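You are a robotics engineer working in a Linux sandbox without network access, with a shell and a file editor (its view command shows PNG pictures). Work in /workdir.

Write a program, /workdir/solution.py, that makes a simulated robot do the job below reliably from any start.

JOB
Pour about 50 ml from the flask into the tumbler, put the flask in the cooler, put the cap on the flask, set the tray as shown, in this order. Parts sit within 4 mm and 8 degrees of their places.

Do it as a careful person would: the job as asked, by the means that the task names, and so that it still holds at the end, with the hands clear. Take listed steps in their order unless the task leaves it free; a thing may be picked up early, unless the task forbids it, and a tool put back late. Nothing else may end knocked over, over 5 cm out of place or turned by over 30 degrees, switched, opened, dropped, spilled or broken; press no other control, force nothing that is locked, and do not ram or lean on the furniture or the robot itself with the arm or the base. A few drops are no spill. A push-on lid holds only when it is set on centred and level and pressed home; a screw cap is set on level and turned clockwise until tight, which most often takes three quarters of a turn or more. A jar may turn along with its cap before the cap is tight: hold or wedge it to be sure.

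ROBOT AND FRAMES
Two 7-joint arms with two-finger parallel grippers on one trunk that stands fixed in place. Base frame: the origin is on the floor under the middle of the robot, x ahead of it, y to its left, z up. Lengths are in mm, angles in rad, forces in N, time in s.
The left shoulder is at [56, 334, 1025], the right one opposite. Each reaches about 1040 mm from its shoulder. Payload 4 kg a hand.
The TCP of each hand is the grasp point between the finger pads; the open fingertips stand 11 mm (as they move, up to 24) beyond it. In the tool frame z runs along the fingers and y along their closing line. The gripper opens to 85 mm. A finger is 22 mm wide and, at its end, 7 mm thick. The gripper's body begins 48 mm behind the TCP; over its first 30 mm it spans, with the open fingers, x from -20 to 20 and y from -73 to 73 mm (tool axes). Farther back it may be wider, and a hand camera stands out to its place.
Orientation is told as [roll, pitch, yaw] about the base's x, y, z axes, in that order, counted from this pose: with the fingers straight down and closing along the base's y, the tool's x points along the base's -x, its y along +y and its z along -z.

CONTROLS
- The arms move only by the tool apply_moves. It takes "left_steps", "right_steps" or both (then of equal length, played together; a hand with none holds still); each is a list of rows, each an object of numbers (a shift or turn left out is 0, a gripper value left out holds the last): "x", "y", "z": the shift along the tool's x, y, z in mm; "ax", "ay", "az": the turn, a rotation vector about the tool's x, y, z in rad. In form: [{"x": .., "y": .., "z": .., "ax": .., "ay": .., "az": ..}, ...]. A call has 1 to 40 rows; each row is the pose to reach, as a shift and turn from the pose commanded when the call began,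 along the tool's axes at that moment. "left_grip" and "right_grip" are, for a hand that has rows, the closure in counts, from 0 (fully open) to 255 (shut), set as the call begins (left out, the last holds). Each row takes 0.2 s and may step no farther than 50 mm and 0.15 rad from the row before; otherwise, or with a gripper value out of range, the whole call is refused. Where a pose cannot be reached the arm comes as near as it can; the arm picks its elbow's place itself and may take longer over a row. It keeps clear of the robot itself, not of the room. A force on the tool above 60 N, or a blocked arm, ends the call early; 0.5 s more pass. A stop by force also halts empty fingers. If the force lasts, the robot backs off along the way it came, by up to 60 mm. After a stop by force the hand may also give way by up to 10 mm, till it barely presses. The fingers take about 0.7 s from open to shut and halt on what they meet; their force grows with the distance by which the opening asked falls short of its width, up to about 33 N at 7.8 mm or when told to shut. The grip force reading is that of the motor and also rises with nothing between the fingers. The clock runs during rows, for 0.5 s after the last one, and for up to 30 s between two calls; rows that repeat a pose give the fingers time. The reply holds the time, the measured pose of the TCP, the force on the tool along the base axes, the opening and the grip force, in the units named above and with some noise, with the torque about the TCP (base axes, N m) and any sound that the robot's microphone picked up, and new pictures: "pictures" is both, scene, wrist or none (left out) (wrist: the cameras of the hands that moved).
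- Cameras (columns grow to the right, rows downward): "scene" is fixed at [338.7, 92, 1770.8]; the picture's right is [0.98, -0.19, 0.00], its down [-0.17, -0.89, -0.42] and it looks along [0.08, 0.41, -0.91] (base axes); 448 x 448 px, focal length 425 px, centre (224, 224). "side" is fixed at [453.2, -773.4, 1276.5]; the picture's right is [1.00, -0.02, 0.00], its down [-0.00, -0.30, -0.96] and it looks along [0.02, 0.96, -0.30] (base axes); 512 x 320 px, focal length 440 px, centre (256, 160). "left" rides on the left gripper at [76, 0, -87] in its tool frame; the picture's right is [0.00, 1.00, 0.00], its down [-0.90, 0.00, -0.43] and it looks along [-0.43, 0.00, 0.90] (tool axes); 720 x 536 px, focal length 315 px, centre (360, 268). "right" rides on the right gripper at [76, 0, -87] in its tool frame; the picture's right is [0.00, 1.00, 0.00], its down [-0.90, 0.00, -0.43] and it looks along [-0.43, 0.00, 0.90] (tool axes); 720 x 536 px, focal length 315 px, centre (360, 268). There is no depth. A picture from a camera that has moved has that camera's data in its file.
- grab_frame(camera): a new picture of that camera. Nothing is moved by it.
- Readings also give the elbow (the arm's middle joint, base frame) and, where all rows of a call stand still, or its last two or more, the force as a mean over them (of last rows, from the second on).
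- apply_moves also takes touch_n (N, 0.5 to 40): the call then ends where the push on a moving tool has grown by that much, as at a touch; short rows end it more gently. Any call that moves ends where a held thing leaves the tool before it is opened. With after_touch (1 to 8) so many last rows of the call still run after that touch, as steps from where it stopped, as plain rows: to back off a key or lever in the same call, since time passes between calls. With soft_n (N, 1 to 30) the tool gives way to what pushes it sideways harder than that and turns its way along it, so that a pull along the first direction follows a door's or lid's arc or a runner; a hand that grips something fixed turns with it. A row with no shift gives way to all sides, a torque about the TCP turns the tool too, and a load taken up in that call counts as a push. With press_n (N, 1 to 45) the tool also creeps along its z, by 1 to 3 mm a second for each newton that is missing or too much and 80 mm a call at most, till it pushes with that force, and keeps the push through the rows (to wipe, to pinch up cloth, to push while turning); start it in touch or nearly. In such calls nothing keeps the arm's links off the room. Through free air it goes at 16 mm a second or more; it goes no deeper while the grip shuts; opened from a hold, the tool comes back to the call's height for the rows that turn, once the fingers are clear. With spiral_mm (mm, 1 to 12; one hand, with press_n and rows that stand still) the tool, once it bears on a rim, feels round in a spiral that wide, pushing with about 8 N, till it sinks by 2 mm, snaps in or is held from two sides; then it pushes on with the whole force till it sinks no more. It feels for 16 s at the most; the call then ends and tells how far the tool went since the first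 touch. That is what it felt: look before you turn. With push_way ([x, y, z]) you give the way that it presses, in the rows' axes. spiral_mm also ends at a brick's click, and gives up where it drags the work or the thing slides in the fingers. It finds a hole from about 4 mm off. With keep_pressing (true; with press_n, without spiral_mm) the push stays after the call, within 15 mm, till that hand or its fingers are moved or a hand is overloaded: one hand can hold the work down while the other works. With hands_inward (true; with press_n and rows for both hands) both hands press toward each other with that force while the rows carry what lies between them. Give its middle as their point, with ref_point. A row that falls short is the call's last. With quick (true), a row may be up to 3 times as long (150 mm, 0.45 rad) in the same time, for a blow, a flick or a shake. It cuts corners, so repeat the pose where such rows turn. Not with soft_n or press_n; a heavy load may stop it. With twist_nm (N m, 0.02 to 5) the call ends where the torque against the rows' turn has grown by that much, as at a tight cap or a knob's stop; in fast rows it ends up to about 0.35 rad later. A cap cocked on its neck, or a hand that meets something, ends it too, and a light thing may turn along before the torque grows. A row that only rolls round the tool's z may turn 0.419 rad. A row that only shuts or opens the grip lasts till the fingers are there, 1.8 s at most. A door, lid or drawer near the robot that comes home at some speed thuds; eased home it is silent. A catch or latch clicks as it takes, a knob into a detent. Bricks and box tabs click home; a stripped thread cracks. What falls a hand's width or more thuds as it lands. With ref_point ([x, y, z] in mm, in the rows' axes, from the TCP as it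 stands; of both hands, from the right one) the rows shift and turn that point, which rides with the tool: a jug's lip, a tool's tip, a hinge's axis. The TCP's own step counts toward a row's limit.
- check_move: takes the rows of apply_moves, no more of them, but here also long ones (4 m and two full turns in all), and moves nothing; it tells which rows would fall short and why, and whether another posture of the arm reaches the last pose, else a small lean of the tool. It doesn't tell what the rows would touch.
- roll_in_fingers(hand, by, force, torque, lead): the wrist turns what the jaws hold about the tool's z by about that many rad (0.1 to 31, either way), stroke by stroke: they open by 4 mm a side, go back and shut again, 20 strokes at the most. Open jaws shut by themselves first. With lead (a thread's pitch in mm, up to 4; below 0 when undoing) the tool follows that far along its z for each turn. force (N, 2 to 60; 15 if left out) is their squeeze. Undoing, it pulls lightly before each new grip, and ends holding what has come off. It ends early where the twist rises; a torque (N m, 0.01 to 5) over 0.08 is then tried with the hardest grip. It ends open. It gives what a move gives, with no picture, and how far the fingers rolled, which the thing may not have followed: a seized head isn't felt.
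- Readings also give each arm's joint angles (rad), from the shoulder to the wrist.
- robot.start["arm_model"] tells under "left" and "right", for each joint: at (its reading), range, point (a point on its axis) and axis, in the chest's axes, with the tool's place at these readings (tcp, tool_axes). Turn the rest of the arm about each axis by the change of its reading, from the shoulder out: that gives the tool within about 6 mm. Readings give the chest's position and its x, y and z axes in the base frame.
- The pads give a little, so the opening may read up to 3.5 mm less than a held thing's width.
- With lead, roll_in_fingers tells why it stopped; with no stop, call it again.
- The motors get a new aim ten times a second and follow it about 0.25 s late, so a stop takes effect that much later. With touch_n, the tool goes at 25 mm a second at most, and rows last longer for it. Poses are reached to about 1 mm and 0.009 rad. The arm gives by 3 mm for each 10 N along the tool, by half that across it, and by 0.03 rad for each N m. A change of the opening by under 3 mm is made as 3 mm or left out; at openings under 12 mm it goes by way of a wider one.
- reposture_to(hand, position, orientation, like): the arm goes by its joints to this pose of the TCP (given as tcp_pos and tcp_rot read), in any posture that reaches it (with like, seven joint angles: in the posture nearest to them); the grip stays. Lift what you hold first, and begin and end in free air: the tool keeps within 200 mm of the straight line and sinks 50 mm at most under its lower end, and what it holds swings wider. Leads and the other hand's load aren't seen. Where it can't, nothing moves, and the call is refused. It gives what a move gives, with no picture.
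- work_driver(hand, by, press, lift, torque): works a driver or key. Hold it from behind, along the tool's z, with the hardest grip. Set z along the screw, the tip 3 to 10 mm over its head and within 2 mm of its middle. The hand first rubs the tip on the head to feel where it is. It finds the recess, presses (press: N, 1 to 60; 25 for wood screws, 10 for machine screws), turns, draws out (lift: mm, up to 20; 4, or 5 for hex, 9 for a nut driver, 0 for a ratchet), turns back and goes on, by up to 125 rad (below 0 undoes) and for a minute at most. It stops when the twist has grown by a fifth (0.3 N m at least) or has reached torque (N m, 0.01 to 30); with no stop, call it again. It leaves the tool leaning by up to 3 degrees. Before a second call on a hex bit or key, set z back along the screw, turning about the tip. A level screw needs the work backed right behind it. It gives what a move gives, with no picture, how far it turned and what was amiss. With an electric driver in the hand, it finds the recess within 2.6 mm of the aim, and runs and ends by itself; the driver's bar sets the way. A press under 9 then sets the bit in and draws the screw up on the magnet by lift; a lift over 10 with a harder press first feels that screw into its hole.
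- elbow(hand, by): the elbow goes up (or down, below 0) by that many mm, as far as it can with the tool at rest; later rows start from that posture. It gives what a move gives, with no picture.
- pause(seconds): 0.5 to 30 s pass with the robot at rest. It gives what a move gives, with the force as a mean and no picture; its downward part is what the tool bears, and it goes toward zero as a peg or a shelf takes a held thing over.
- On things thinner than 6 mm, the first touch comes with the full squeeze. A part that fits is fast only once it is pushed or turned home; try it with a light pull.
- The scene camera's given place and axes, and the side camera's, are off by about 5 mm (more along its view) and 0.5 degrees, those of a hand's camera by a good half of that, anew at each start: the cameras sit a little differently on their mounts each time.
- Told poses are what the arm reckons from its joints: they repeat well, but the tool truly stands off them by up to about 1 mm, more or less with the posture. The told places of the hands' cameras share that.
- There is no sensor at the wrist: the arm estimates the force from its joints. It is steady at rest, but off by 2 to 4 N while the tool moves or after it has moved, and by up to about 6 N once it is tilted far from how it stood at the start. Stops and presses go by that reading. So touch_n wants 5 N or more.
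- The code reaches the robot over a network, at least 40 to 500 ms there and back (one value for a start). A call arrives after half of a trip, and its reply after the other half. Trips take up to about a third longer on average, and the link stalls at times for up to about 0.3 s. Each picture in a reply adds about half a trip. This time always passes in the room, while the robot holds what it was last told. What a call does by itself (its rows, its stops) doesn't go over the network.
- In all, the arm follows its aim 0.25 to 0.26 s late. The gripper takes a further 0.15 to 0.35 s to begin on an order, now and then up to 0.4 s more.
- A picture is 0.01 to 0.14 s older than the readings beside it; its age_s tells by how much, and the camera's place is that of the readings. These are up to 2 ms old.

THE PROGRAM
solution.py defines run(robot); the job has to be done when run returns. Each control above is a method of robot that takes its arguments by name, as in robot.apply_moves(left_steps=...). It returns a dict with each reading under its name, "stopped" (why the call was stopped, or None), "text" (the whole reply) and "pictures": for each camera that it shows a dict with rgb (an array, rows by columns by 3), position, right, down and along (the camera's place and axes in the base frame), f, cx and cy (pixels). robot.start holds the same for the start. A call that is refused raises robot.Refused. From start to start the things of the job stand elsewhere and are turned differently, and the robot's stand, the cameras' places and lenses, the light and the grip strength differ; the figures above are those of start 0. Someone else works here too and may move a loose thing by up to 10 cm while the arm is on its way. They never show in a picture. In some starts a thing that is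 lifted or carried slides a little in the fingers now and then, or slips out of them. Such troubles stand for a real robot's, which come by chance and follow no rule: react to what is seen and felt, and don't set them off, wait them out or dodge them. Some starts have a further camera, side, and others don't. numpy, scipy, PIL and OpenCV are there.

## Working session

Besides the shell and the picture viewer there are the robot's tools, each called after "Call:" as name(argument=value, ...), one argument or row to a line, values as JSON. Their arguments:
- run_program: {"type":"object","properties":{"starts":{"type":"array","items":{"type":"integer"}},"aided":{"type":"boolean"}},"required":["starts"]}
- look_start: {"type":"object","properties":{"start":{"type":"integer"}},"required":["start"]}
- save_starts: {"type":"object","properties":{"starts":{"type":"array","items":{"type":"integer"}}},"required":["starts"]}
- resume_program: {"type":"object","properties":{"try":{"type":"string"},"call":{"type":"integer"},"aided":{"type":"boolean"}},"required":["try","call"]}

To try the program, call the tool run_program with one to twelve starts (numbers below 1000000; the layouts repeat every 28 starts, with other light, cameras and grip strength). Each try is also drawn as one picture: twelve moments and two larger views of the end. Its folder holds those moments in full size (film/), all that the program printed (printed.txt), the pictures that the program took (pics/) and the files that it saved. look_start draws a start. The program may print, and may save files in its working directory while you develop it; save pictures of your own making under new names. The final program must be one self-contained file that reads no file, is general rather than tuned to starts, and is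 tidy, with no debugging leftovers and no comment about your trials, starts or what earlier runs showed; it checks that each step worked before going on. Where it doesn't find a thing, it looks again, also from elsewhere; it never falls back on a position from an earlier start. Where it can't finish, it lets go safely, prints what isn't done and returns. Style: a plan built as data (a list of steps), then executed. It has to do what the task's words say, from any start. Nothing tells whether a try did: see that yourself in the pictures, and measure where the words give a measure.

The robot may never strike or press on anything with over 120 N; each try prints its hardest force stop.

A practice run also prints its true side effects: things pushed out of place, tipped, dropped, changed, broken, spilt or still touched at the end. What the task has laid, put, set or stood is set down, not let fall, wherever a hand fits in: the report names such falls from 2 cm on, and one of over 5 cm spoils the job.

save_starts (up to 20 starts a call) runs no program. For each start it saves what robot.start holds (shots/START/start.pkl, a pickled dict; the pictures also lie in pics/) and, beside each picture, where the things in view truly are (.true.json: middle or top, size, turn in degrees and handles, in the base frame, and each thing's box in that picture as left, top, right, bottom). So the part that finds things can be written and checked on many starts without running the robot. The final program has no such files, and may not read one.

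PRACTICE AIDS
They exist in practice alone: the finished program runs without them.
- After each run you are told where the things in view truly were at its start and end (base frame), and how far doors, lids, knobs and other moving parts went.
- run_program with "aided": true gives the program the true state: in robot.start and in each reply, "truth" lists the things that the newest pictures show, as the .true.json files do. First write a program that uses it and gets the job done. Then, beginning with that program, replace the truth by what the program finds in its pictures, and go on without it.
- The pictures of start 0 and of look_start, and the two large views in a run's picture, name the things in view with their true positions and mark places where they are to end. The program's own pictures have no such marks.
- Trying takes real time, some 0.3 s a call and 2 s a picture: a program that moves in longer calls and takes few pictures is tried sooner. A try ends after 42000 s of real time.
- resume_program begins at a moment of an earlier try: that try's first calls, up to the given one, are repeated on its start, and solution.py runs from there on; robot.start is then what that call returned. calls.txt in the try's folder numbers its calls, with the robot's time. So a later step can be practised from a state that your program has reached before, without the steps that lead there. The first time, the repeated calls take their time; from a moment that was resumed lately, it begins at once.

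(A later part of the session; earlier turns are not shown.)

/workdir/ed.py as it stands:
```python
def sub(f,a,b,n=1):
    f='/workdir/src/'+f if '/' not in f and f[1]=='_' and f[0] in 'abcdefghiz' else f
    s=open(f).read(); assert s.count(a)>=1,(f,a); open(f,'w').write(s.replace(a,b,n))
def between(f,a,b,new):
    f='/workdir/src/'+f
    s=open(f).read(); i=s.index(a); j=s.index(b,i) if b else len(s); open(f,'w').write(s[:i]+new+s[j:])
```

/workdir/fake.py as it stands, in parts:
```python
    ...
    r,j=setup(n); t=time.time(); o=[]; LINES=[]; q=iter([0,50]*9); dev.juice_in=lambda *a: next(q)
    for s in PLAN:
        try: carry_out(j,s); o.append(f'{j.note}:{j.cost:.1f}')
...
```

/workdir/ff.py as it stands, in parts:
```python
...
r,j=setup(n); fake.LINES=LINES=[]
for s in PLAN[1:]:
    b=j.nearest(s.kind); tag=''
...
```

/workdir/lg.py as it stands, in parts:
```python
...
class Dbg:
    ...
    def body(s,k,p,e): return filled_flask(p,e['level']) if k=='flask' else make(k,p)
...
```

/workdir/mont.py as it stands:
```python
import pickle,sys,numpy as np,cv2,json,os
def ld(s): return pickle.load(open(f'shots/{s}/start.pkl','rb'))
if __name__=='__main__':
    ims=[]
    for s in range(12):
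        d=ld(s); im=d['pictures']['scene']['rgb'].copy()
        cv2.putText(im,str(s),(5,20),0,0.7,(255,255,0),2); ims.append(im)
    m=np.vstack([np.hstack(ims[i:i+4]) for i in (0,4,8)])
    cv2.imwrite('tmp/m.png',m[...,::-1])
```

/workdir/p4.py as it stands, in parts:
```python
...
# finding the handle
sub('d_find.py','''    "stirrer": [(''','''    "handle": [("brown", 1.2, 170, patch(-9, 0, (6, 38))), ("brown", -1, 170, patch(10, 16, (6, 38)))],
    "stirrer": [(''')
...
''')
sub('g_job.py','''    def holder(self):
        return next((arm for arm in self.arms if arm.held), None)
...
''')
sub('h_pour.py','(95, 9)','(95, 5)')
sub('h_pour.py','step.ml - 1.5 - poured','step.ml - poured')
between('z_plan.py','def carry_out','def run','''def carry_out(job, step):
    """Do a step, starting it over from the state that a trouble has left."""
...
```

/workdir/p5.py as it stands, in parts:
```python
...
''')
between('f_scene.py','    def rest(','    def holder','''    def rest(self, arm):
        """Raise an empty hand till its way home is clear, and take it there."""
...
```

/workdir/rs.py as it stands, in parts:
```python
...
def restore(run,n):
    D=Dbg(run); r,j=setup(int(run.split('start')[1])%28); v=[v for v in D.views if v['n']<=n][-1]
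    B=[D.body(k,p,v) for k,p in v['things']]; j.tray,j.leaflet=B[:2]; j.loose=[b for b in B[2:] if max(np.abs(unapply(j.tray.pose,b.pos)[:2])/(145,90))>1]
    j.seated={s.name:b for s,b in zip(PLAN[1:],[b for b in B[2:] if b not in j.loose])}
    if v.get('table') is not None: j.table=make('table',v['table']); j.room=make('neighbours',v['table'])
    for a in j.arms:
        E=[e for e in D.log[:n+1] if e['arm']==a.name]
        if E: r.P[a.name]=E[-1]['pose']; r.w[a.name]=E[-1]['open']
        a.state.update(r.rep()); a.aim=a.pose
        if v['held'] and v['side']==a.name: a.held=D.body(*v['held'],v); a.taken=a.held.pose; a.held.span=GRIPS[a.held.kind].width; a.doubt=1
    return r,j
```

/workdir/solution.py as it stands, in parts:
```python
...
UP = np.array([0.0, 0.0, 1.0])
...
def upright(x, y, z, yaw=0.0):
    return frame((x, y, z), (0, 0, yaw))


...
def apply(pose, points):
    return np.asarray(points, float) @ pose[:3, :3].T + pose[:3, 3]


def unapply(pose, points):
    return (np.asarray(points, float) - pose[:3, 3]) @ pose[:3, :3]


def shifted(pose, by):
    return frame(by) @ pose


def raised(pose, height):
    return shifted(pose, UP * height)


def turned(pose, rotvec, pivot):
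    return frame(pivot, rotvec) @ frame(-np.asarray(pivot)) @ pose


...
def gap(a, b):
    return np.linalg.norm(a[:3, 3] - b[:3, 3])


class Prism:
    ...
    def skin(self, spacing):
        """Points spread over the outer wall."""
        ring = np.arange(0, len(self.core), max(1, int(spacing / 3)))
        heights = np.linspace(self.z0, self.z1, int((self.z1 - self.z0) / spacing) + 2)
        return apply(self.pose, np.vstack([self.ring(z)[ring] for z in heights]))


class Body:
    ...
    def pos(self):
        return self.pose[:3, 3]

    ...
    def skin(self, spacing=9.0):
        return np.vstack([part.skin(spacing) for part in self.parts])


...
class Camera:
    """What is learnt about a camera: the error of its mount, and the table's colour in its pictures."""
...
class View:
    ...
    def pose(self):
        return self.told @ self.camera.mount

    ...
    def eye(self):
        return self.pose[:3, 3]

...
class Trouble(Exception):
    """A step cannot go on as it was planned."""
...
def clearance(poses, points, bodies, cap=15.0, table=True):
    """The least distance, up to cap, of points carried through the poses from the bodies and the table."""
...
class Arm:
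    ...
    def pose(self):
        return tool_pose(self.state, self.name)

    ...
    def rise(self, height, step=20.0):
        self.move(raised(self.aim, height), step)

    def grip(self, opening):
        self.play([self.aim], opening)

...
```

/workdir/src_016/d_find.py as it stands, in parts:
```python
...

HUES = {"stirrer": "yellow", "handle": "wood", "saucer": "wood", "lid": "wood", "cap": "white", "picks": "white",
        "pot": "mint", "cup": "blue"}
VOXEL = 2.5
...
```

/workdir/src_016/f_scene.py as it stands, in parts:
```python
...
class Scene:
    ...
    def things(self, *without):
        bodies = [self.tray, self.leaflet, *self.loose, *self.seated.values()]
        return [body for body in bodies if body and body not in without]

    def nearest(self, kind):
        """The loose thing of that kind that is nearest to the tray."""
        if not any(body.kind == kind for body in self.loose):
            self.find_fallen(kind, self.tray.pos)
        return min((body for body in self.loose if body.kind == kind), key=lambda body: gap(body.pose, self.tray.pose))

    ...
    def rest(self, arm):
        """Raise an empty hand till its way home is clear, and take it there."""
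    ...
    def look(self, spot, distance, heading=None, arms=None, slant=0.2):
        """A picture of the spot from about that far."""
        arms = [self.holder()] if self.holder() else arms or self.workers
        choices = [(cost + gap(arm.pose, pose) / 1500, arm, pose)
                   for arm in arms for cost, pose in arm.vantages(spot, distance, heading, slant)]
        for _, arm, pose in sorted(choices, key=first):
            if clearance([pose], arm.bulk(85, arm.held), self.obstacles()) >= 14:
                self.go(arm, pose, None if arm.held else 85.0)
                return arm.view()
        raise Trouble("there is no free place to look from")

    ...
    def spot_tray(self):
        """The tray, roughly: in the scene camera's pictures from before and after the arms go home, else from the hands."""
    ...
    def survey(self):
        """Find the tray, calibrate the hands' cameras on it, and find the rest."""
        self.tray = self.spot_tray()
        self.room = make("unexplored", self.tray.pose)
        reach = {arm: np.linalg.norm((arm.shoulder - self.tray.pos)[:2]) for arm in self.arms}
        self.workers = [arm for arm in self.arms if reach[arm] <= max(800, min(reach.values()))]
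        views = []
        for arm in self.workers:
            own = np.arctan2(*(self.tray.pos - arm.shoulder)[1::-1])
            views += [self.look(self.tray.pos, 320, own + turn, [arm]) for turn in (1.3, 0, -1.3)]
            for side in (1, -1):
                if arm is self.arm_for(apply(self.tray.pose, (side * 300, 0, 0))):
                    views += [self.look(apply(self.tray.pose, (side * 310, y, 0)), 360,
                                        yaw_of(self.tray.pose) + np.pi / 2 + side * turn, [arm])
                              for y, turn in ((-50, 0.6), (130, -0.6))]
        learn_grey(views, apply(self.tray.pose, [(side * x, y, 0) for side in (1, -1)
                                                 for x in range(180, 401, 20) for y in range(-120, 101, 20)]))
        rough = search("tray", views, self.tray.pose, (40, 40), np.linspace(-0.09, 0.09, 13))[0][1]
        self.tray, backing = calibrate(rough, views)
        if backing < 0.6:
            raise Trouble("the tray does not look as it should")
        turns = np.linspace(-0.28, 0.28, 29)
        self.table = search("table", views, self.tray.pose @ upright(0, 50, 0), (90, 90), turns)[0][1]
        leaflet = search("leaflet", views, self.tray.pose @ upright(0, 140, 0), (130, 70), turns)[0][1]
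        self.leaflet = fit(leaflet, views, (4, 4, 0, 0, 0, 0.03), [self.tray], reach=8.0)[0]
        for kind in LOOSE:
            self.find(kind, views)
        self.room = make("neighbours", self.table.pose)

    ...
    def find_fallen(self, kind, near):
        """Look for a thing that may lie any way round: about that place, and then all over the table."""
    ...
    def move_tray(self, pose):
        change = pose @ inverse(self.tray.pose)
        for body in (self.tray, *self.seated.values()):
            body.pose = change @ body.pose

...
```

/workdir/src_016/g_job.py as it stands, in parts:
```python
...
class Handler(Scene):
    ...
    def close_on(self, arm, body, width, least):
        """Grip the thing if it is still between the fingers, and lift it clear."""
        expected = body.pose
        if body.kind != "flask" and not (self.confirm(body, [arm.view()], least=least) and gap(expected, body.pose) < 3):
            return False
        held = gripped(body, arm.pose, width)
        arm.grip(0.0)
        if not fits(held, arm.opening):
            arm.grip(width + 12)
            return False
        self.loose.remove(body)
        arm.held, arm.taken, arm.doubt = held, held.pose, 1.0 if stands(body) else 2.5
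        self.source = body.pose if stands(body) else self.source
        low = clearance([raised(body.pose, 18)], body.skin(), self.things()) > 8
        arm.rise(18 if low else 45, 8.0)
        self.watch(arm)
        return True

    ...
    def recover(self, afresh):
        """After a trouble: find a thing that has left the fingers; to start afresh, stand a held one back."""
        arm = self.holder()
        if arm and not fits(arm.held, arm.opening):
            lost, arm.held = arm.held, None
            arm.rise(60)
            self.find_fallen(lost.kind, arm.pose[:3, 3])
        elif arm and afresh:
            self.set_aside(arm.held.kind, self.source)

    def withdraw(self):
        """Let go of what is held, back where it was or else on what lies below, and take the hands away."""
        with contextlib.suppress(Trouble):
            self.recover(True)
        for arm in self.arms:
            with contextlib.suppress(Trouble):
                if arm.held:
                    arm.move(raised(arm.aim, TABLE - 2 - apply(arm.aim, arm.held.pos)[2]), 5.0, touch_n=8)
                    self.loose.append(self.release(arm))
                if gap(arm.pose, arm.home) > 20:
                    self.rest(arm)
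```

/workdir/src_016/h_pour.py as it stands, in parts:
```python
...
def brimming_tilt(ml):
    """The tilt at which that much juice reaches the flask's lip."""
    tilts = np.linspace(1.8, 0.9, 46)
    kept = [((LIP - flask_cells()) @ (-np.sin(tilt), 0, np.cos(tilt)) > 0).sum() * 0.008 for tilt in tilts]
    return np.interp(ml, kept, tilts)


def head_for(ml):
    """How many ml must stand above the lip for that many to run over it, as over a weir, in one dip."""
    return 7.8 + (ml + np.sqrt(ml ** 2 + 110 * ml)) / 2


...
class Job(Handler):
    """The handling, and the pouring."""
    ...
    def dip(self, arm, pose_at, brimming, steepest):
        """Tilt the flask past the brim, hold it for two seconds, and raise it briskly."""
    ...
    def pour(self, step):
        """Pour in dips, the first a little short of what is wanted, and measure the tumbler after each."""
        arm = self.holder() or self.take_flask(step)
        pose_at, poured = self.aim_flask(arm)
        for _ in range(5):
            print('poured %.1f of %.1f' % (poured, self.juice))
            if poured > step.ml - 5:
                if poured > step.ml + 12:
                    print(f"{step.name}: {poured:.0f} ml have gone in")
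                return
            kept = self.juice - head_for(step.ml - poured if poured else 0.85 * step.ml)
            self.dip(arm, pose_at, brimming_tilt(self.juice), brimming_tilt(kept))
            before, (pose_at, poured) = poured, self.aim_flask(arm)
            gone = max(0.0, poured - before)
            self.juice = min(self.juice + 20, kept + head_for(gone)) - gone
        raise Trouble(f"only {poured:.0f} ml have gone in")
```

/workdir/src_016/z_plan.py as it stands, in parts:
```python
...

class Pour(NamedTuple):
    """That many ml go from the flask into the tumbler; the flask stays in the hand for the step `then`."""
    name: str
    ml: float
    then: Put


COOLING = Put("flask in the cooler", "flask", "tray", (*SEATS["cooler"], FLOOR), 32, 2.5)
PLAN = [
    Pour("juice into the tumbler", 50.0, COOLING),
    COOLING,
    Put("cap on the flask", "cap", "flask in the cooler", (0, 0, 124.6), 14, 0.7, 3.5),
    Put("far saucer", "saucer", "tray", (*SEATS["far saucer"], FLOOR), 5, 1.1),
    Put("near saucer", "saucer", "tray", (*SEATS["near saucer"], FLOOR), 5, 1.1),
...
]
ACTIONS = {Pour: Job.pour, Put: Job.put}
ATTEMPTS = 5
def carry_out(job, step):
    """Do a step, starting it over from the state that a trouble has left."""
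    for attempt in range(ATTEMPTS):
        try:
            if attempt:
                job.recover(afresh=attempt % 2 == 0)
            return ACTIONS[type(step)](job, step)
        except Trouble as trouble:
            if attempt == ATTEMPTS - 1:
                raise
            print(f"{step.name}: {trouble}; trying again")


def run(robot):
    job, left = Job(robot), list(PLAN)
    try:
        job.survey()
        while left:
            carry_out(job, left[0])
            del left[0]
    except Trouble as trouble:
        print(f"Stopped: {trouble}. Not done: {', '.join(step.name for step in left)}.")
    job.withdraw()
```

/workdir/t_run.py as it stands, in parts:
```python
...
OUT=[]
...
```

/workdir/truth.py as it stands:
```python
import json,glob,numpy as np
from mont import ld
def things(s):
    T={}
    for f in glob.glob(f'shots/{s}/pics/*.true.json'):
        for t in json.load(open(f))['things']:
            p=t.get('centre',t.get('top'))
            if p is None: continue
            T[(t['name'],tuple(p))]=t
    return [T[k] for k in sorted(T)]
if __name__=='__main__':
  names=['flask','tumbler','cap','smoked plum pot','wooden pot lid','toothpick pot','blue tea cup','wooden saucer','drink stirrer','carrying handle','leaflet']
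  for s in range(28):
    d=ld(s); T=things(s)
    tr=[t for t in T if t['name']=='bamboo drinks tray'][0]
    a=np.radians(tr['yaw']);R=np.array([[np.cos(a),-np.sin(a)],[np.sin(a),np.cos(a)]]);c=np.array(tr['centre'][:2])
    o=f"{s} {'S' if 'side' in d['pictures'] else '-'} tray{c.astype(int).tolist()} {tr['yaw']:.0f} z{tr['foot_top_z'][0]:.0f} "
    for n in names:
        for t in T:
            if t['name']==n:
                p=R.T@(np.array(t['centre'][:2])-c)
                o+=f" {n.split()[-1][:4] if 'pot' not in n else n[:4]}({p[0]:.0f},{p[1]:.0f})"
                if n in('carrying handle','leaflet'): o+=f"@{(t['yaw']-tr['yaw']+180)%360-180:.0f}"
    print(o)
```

View /workdir/tmp/v.png

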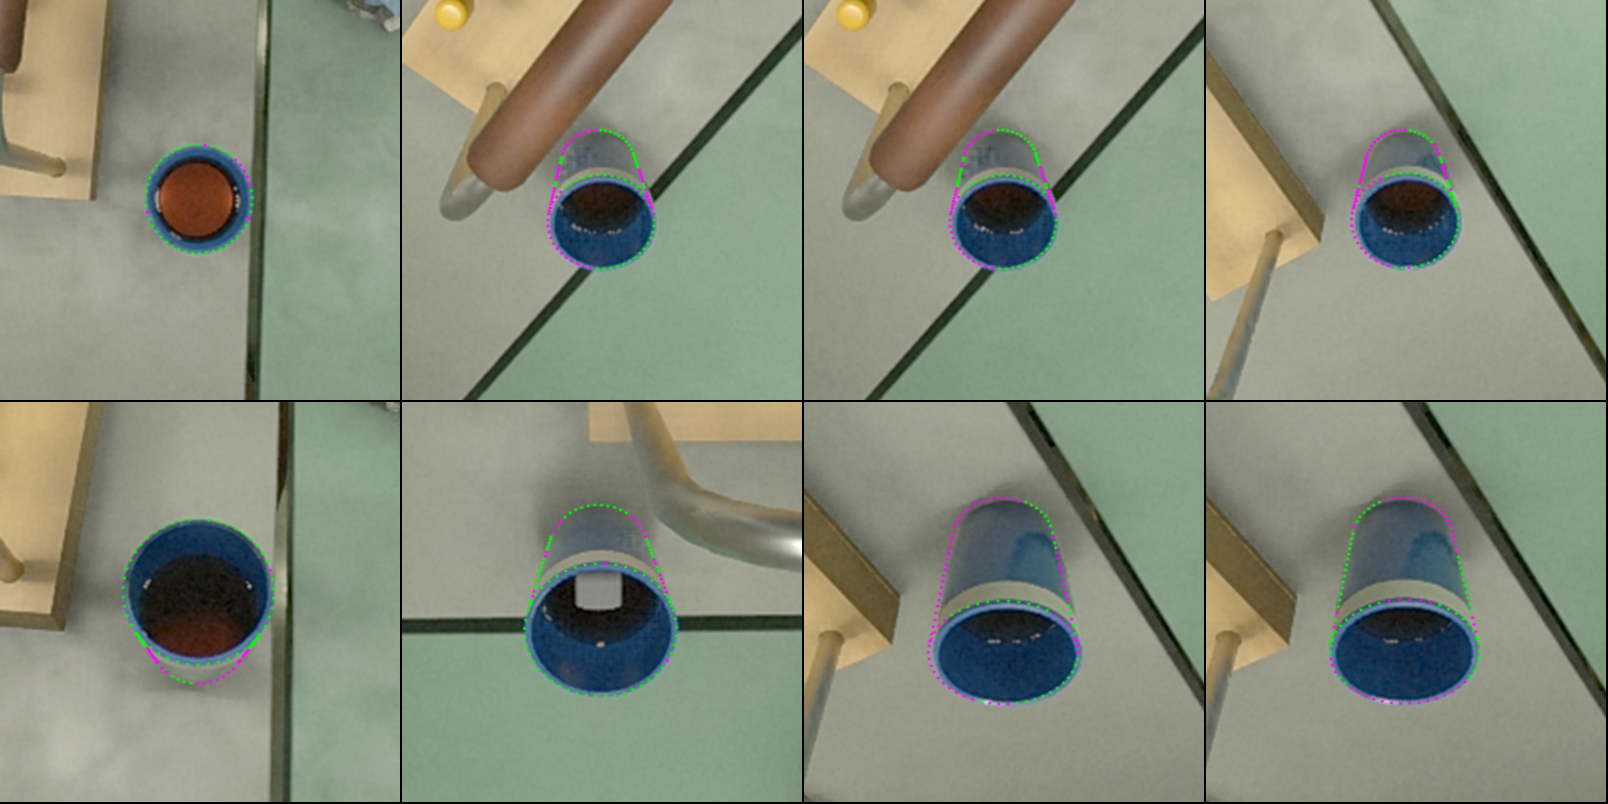

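```bash
cd /workdir && cat > mv.py <<'E'
from lg import *
import truth,glob
def moved(r):
    D=Dbg(r); n=int(r.split('start')[1]); S={}
    import json
    for f in glob.glob(f'shots/{n%28}/pics/*.true.json'):
        T=json.load(open(f)); T=T if isinstance(T,list) else T.get('things',T)
        for t in T: S.setdefault(t['name'],[]).append(np.array(t.get('centre',t.get('top'))))
    out=[]; flagged=set()
    for e in D.log:
        for t in e['truth'] or ():
            if 'centre' not in t: continue
            c=np.array(t['centre']); K=S.setdefault(t['name'],[])
            d=min([np.linalg.norm(c-k) for k in K] or [0])
            if d>8 and np.linalg.norm(c-e['pose'][:3,3])>125 and not (len(K)<2 and t['name'] in('wooden saucer','drink stirrer')): out.append((e['n'],t['name'],round(d),c.tolist()))
            K.append(c)
    print(r,out[:5])
for r in sys.argv[1:]: moved(r)
E
python3 mv.py $(cd runs; ls -d 016_* 013_* 012_*) 2>&1 | cut -c1-250
```

```text
012_start28 []
012_start30 []
012_start31 [(397, 'flask', 11, [581.0, -471.0, 809.0])]
012_start35 [(351, 'carrying handle', 58, [664.0, 280.0, 829.0]), (352, 'carrying handle', 72, [682.0, 259.0, 762.0])]
012_start37 []
012_start42 [(192, 'leaflet', 775, [744.0, -848.0, 873.0])]
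012_start48 []
012_start52 []
013_start30 []
013_start31 [(302, 'drink stirrer', 120, [666.0, 98.0, 757.0])]
013_start35 []
013_start37 []
013_start52 []
013_start60 []
013_start63 []
013_start66 []
013_start69 []
013_start71 []
013_start73 []
013_start74 []
016_start100 []
016_start103 []
016_start105 []
016_start106 []
016_start107 []
016_start109 []
016_start110 []
016_start111 []
016_start92 []
016_start93 []
016_start95 []
016_start96 []
```

```bash
cd /workdir && python3 - <<'E'
from ed import *
sub('d_find.py','''"picks": "white",
        "pot": "mint", "cup": "blue"}''','''"picks": "white",
        "pot": "mint"}''')
sub('f_scene.py','''        choices = [(cost + gap(arm.pose, pose) / 1500, arm, pose)
''','''        choices = [(cost + gap(arm.pose, pose) / 1500 + 3 * (gap(arm.pose, pose) < 45), arm, pose)
''')
sub('f_scene.py','"""A picture of the spot from about that far."""','"""A picture of the spot from about that far, from another place than where the hand is."""')
sub('g_job.py','''            arm.rise(60)
            self.find_fallen(lost.kind, arm.pose[:3, 3])
''','''            arm.grip(0.0)
            arm.rise(60)
            self.find_fallen(lost.kind, arm.pose[:3, 3])
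''')
sub('f_scene.py','''        self.tray = self.spot_tray()
''','''        for arm in self.arms if self.tray else ():
            self.rest(arm)
            arm.camera = Camera()
        self.tray, self.leaflet, self.loose = self.spot_tray(), None, []
''')
between('h_pour.py','        for _ in range(5):\n            print(',None,'''        for _ in range(5):
            print('poured %.1f of %.1f' % (poured, self.juice))
            if poured > 0.93 * step.ml:
                break
            kept = self.juice - head_for(step.ml - poured if poured else 0.85 * step.ml)
            self.dip(arm, pose_at, brimming_tilt(self.juice), brimming_tilt(kept))
            before, (pose_at, poured) = poured, self.aim_flask(arm)
            gone = max(0.0, poured - before)
            self.juice = min(self.juice + 20, kept + head_for(gone)) - gone
        if poured < 0.86 * step.ml:
            raise Trouble(f"only {poured:.0f} ml have gone in")
        print(f"The tumbler holds about {poured:.0f} ml.")
''')
sub('z_plan.py','class Pour(','''class Survey(NamedTuple):
    """The tray, the table and all the things are found."""
    name: str


class Pour(''')
sub('z_plan.py','PLAN = [\n','PLAN = [\n    Survey("finding the things"),\n')
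sub('z_plan.py','ACTIONS = {Pour','ACTIONS = {Survey: lambda job, step: job.survey(), Pour')
sub('z_plan.py','        job.survey()\n        while','        while')
sub('z_plan.py','except Trouble as trouble:','except Exception as trouble:',2)
sub('g_job.py','contextlib.suppress(Trouble)','contextlib.suppress(Exception)',2)
for f in ('fake.py','rs.py','ff.py'):
    s=open(f).read().replace('PLAN[1:]','PLAN[2:]').replace('for s in PLAN:','for s in PLAN[1:]:'); open(f,'w').write(s)
s=open('t_dbg.py').read()
s+='''
_tr=dict(ACTIONS)
def _loud(f):
    def g(job,step):
        try: return f(job,step)
        except Trouble: raise
        except Exception: traceback.print_exc(limit=-3,file=sys.stdout); raise
    return g
for _k in _tr: ACTIONS[_k]=_loud(_tr[_k])
'''
open('t_dbg.py','w').write(s)
open('t_move.py','w').write('''
# emulate moved things by displacing the belief
MRNG=[None]; MOVED=set()
def displace(job,body,lo=20,hi=100):
    rng=MRNG[0]=MRNG[0] or np.random.default_rng(int(abs(job.tray.pos[0])*1000))
    group=[body]
    if body.kind in('stirrer','handle'):
        block=job.nearest('block'); group=[o for o in job.loose if gap(o.pose,block.pose)<40]; body=block
    for _ in range(300):
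        d=rng.uniform(lo,hi); a=rng.uniform(0,6.28); ch=shifted(turned(np.eye(4),UP*rng.normal(0,.15),body.pos),(d*np.cos(a),d*np.sin(a),0))
        p=unapply(job.table.pose,apply(ch,body.pos))
        if abs(p[0])<400 and abs(p[1])<175 and all(clearance([raised(ch@o.pose,3)],o.skin(),job.things(*group),30,False)>22 for o in group):
            for o in group: o.pose=ch@o.pose
            OUT.append('[%s %.0f]'%(body.kind,d)); return
_take=Job.take
def take(self,kind,later):
    if STEP[0] not in MOVED: MOVED.add(STEP[0]); displace(self,self.nearest(kind))
    return _take(self,kind,later)
Job.take=take
_aim=Job.aim_flask
def aim_flask(self,arm):
    if 'aim' not in MOVED: MOVED.add('aim'); displace(self,self.nearest('tumbler'))
    return _aim(self,arm)
Job.aim_flask=aim_flask
_seat=Job.seat
def seat(self,arm,step):
    if step.name=='far saucer' and 'tray' not in MOVED:
        MOVED.add('tray'); d=MRNG[0].uniform(12,70); self.move_tray(self.tray.pose@upright(d*.8,-d*.6,0,.05)); OUT.append('[tray %.0f]'%d)
    return _seat(self,arm,step)
Job.seat=seat
STEP=[None]; _co2=carry_out
def carry_out(job,step): STEP[0]=step.name; _co2(job,step)
''')
E
tail -32 src/z_plan.py; python3 fake.py 2 9; cat src/*.py t_dbg.py t_run.py t_move.py > solution.py; python3 -c "import solution"
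```

```text
    Put("lid on the pot", "lid", "plum pot", (0, 0, 31.0), 5.5, 0.7, 3.0),
    Put("toothpick pot", "picks", "tray", (*SEATS["picks"], FLOOR), 12, 0.8),
    Put("far stirrer", "stirrer", "tray", (*SEATS["far tube"], FLOOR), 28, 0.7),
    Put("near stirrer", "stirrer", "tray", (*SEATS["near tube"], FLOOR), 28, 0.7),
    Put("handle", "handle", "tray", (0, 0, FLOOR), 18, 0.7, 3.5),
]
ACTIONS = {Survey: lambda job, step: job.survey(), Pour: Job.pour, Put: Job.put}
ATTEMPTS = 5


def carry_out(job, step):
    """Do a step, starting it over from the state that a trouble has left."""
    for attempt in range(ATTEMPTS):
        try:
            if attempt:
                job.recover(afresh=attempt % 2 == 0)
            return ACTIONS[type(step)](job, step)
        except Exception as trouble:
            if attempt == ATTEMPTS - 1:
                raise
            print(f"{step.name}: {trouble}; trying again")


def run(robot):
    job, left = Job(robot), list(PLAN)
    try:
        while left:
            carry_out(job, left[0])
            del left[0]
    except Exception as trouble:
        print(f"Stopped: {trouble}. Not done: {', '.join(step.name for step in left)}.")
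    job.withdraw()
2 50s 1462rows l45:1.1 l45:0.5 l0:0.3 l0:1.2 l0:1.3 l0:0.0 l0:0.0 l0:0.3 l11:0.0 l11:1.4 l29:0.2 l20:0.4 l17:0.3 
9 35s 1371rows r37:1.4 r37:0.2 r0:0.3 r0:1.1 r0:1.1 r52:0.1 r0:0.0 r0:0.2 r0:0.0 r11:1.0 r20:0.1 r20:0.1 r17:0.0 
```

```bash
cd /workdir; ls; wc -l src/*.py; cat t_move.py; cat t_run.py; cat t_dbg.py; cat t_drop.py
```

```text
an.py
ba.py
ba2.py
ba3.py
c1.py
c10.py
c2.py
c3.py
c4.py
c5.py
c6.py
c7.py
c8.py
c9.py
col1.py
d1.py
d2.py
d3.py
d4.py
d5.py
d6.py
d7.py
d8.py
d9.py
dev.py
dp.py
dr.py
dv.py
ed.py
ev.py
ex1.py
ex2.py
ex3.py
fake.py
fe.py
ff.py
fh.py
fl1.py
fl10.py
fl11.py
fl12.py
fl13.py
fl14.py
fl15.py
fl2.py
fl3.py
fl4.py
fl5.py
fl6.py
fl7.py
fl8.py
fl9.py
hc.py
hv1.py
jl.py
jl2.py
kq.py
lg.py
lib0.py
meas.py
mont.py
mv.py
p1.py
p2.py
p3.py
p4.py
p5.py
pics
rs.py
runs
shots
sl.py
solution.py
src
src_012
src_014
src_015
src_016
start0
t52.py
t_dbg.py
t_drop.py
t_move.py
t_prec.py
t_run.py
t_survey.py
tf.py
tmp
tr.py
truth.py
uw.py
vw.py
wr.py
  246 src/a_geom.py
  106 src/b_shapes.py
  221 src/c_fit.py
  254 src/d_find.py
  303 src/e_motion.py
  250 src/f_scene.py
  350 src/g_job.py
  152 src/h_pour.py
   59 src/z_plan.py
 1941 total

# emulate moved things by displacing the belief
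MRNG=[None]; MOVED=set()
def displace(job,body,lo=20,hi=100):
    rng=MRNG[0]=MRNG[0] or np.random.default_rng(int(abs(job.tray.pos[0])*1000))
    group=[body]
    if body.kind in('stirrer','handle'):
        block=job.nearest('block'); group=[o for o in job.loose if gap(o.pose,block.pose)<40]; body=block
    for _ in range(300):
        d=rng.uniform(lo,hi); a=rng.uniform(0,6.28); ch=shifted(turned(np.eye(4),UP*rng.normal(0,.15),body.pos),(d*np.cos(a),d*np.sin(a),0))
        p=unapply(job.table.pose,apply(ch,body.pos))
        if abs(p[0])<400 and abs(p[1])<175 and all(clearance([raised(ch@o.pose,3)],o.skin(),job.things(*group),30,False)>22 for o in group):
            for o in group: o.pose=ch@o.pose
            OUT.append('[%s %.0f]'%(body.kind,d)); return
_take=Job.take
def take(self,kind,later):
    if STEP[0] not in MOVED: MOVED.add(STEP[0]); displace(self,self.nearest(kind))
    return _take(self,kind,later)
Job.take=take
_aim=Job.aim_flask
def aim_flask(self,arm):
    if 'aim' not in MOVED: MOVED.add('aim'); displace(self,self.nearest('tumbler'))
    return _aim(self,arm)
Job.aim_flask=aim_flask
_seat=Job.seat
def seat(self,arm,step):
    if step.name=='far saucer' and 'tray' not in MOVED:
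        MOVED.add('tray'); d=MRNG[0].uniform(12,70); self.move_tray(self.tray.pose@upright(d*.8,-d*.6,0,.05)); OUT.append('[tray %.0f]'%d)
    return _seat(self,arm,step)
Job.seat=seat
STEP=[None]; _co2=carry_out
def carry_out(job,step): STEP[0]=step.name; _co2(job,step)
_run=run
_init=Job.__init__
def __init__(self,robot): _init(self,robot); JOB[0]=self
Job.__init__=__init__
_co=carry_out
def carry_out(job,step):
    n=len(LOG); _co(job,step); OUT.append('%s %d'%(step.name[:9],len(LOG)-n)+(' %.1f'%np.linalg.norm((job.seated[step.name].pos-job.place(step)[:3,3])[:2]) if step.name in job.seated else ''))
OUT=[]
def run(robot):
    try: _run(robot)
    finally: save(); print(' | '.join(OUT))

import pickle,sys,traceback,time
np.set_printoptions(precision=1,suppress=True,linewidth=200)
LOG=[]; VIEWS=[]; JOB=[None]
_call=Arm.call
def call(self,control,**a):
    r=_call(self,control,**a)
    extra={k:v for k,v in r.items() if not k.startswith(('left','right','chest')) and k not in('text','pictures','truth','time_s') and v}
    tail=[l for l in r['text'].split('\n') if not l.startswith(('left','right','chest','time_s','truth'))]
    if control=='check_move': tail=[r['text']]
    LOG.append(dict(aim=self.aim.copy(),steps=a.get(self.name+'_steps'),n=len(LOG),arm=self.name,control=control,opt={k:v for k,v in a.items() if 'steps' not in k},rows=len(a.get(self.name+'_steps',())),t=r.get('time_s'),pose=self.pose,open=self.opening,force=self.state[self.name+'_wrist_force'],q=self.joints,extra=extra,tail=tail,truth=r.get('truth'),by=[f.name for f in traceback.extract_stack()[-6:-1]]))
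    return r
Arm.call=call
_view=Arm.view
def view(self):
    v=_view(self); j=JOB[0]
    VIEWS.append(dict(n=len(LOG)-1,png=cv2.imencode('.png',v.rgb)[1],told=v.told.copy(),f=v.f,centre=v.centre,side=self.name,hand=v.hand.pose,open=self.opening,mount=self.camera.mount,grey=self.camera.grey,level=j.level,table=j.table and j.table.pose,
      things=[(b.kind,b.pose.copy()) for b in j.things()],held=self.held and (self.held.kind,self.held.pose.copy()),by=[f.name for f in traceback.extract_stack()[-4:-1]]))
    v.n=len(VIEWS)-1
    return v
Arm.view=view
_fit=fit; FITS=[]
def fit(body,views,sigma,*a,**k):
    b,s=_fit(body,views,sigma,*a,**k)
    FITS.append(dict(kind=body.kind,views=[getattr(v,'n',-1) for v in views],before=body.pose.copy(),after=b.pose.copy(),s=s,sigma=sigma,by=traceback.extract_stack()[-2].name))
    return b,s
def save(): pickle.dump(dict(log=LOG,views=VIEWS,fits=FITS),open('dbg.pkl','wb'))

_tr=dict(ACTIONS)
def _loud(f):
    def g(job,step):
        try: return f(job,step)
        except Trouble: raise
        except Exception: traceback.print_exc(limit=-3,file=sys.stdout); raise
    return g
for _k in _tr: ACTIONS[_k]=_loud(_tr[_k])

DROP=('cap','saucer','lid','picks','stirrer','handle')
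_follow=Arm.follow; DROPPED=set(); STEP=[None]; RNG=[None]
def follow(self,legs,step=45.,swing=.13,ease=1,**o):
    if self.held and self.held.kind in DROP and traceback.extract_stack()[-2].name=='travel' and STEP[0] not in DROPPED:
        DROPPED.add(STEP[0])
        RNG[0]=RNG[0] or np.random.default_rng(int(abs(self.aim[0,3])*1000))
        poses=[self.aim]
        for leg in legs: poses+=paced([poses[-1],*leg],step,swing,ease)+leg[-1:]
        poses=poses[1:]; k=min(int(RNG[0].integers(1,max(2,len(poses)-5))),30)
        self.play(poses[:k]); self.play(poses[k:k+3],self.opening+9); r=self.play([self.aim]*2,0.)
        return dict(r,stopped='drop %d'%len(LOG))
    return _follow(self,legs,step,swing,ease,**o)
Arm.follow=follow
_co2=carry_out
def carry_out(job,step):
    STEP[0]=step.name
    try: _co2(job,step)
    except Exception as e:
        print('FAILED',step.name,repr(e),len(LOG))
        if not isinstance(e,Trouble): traceback.print_exc(limit=-3)
        job.withdraw()
```

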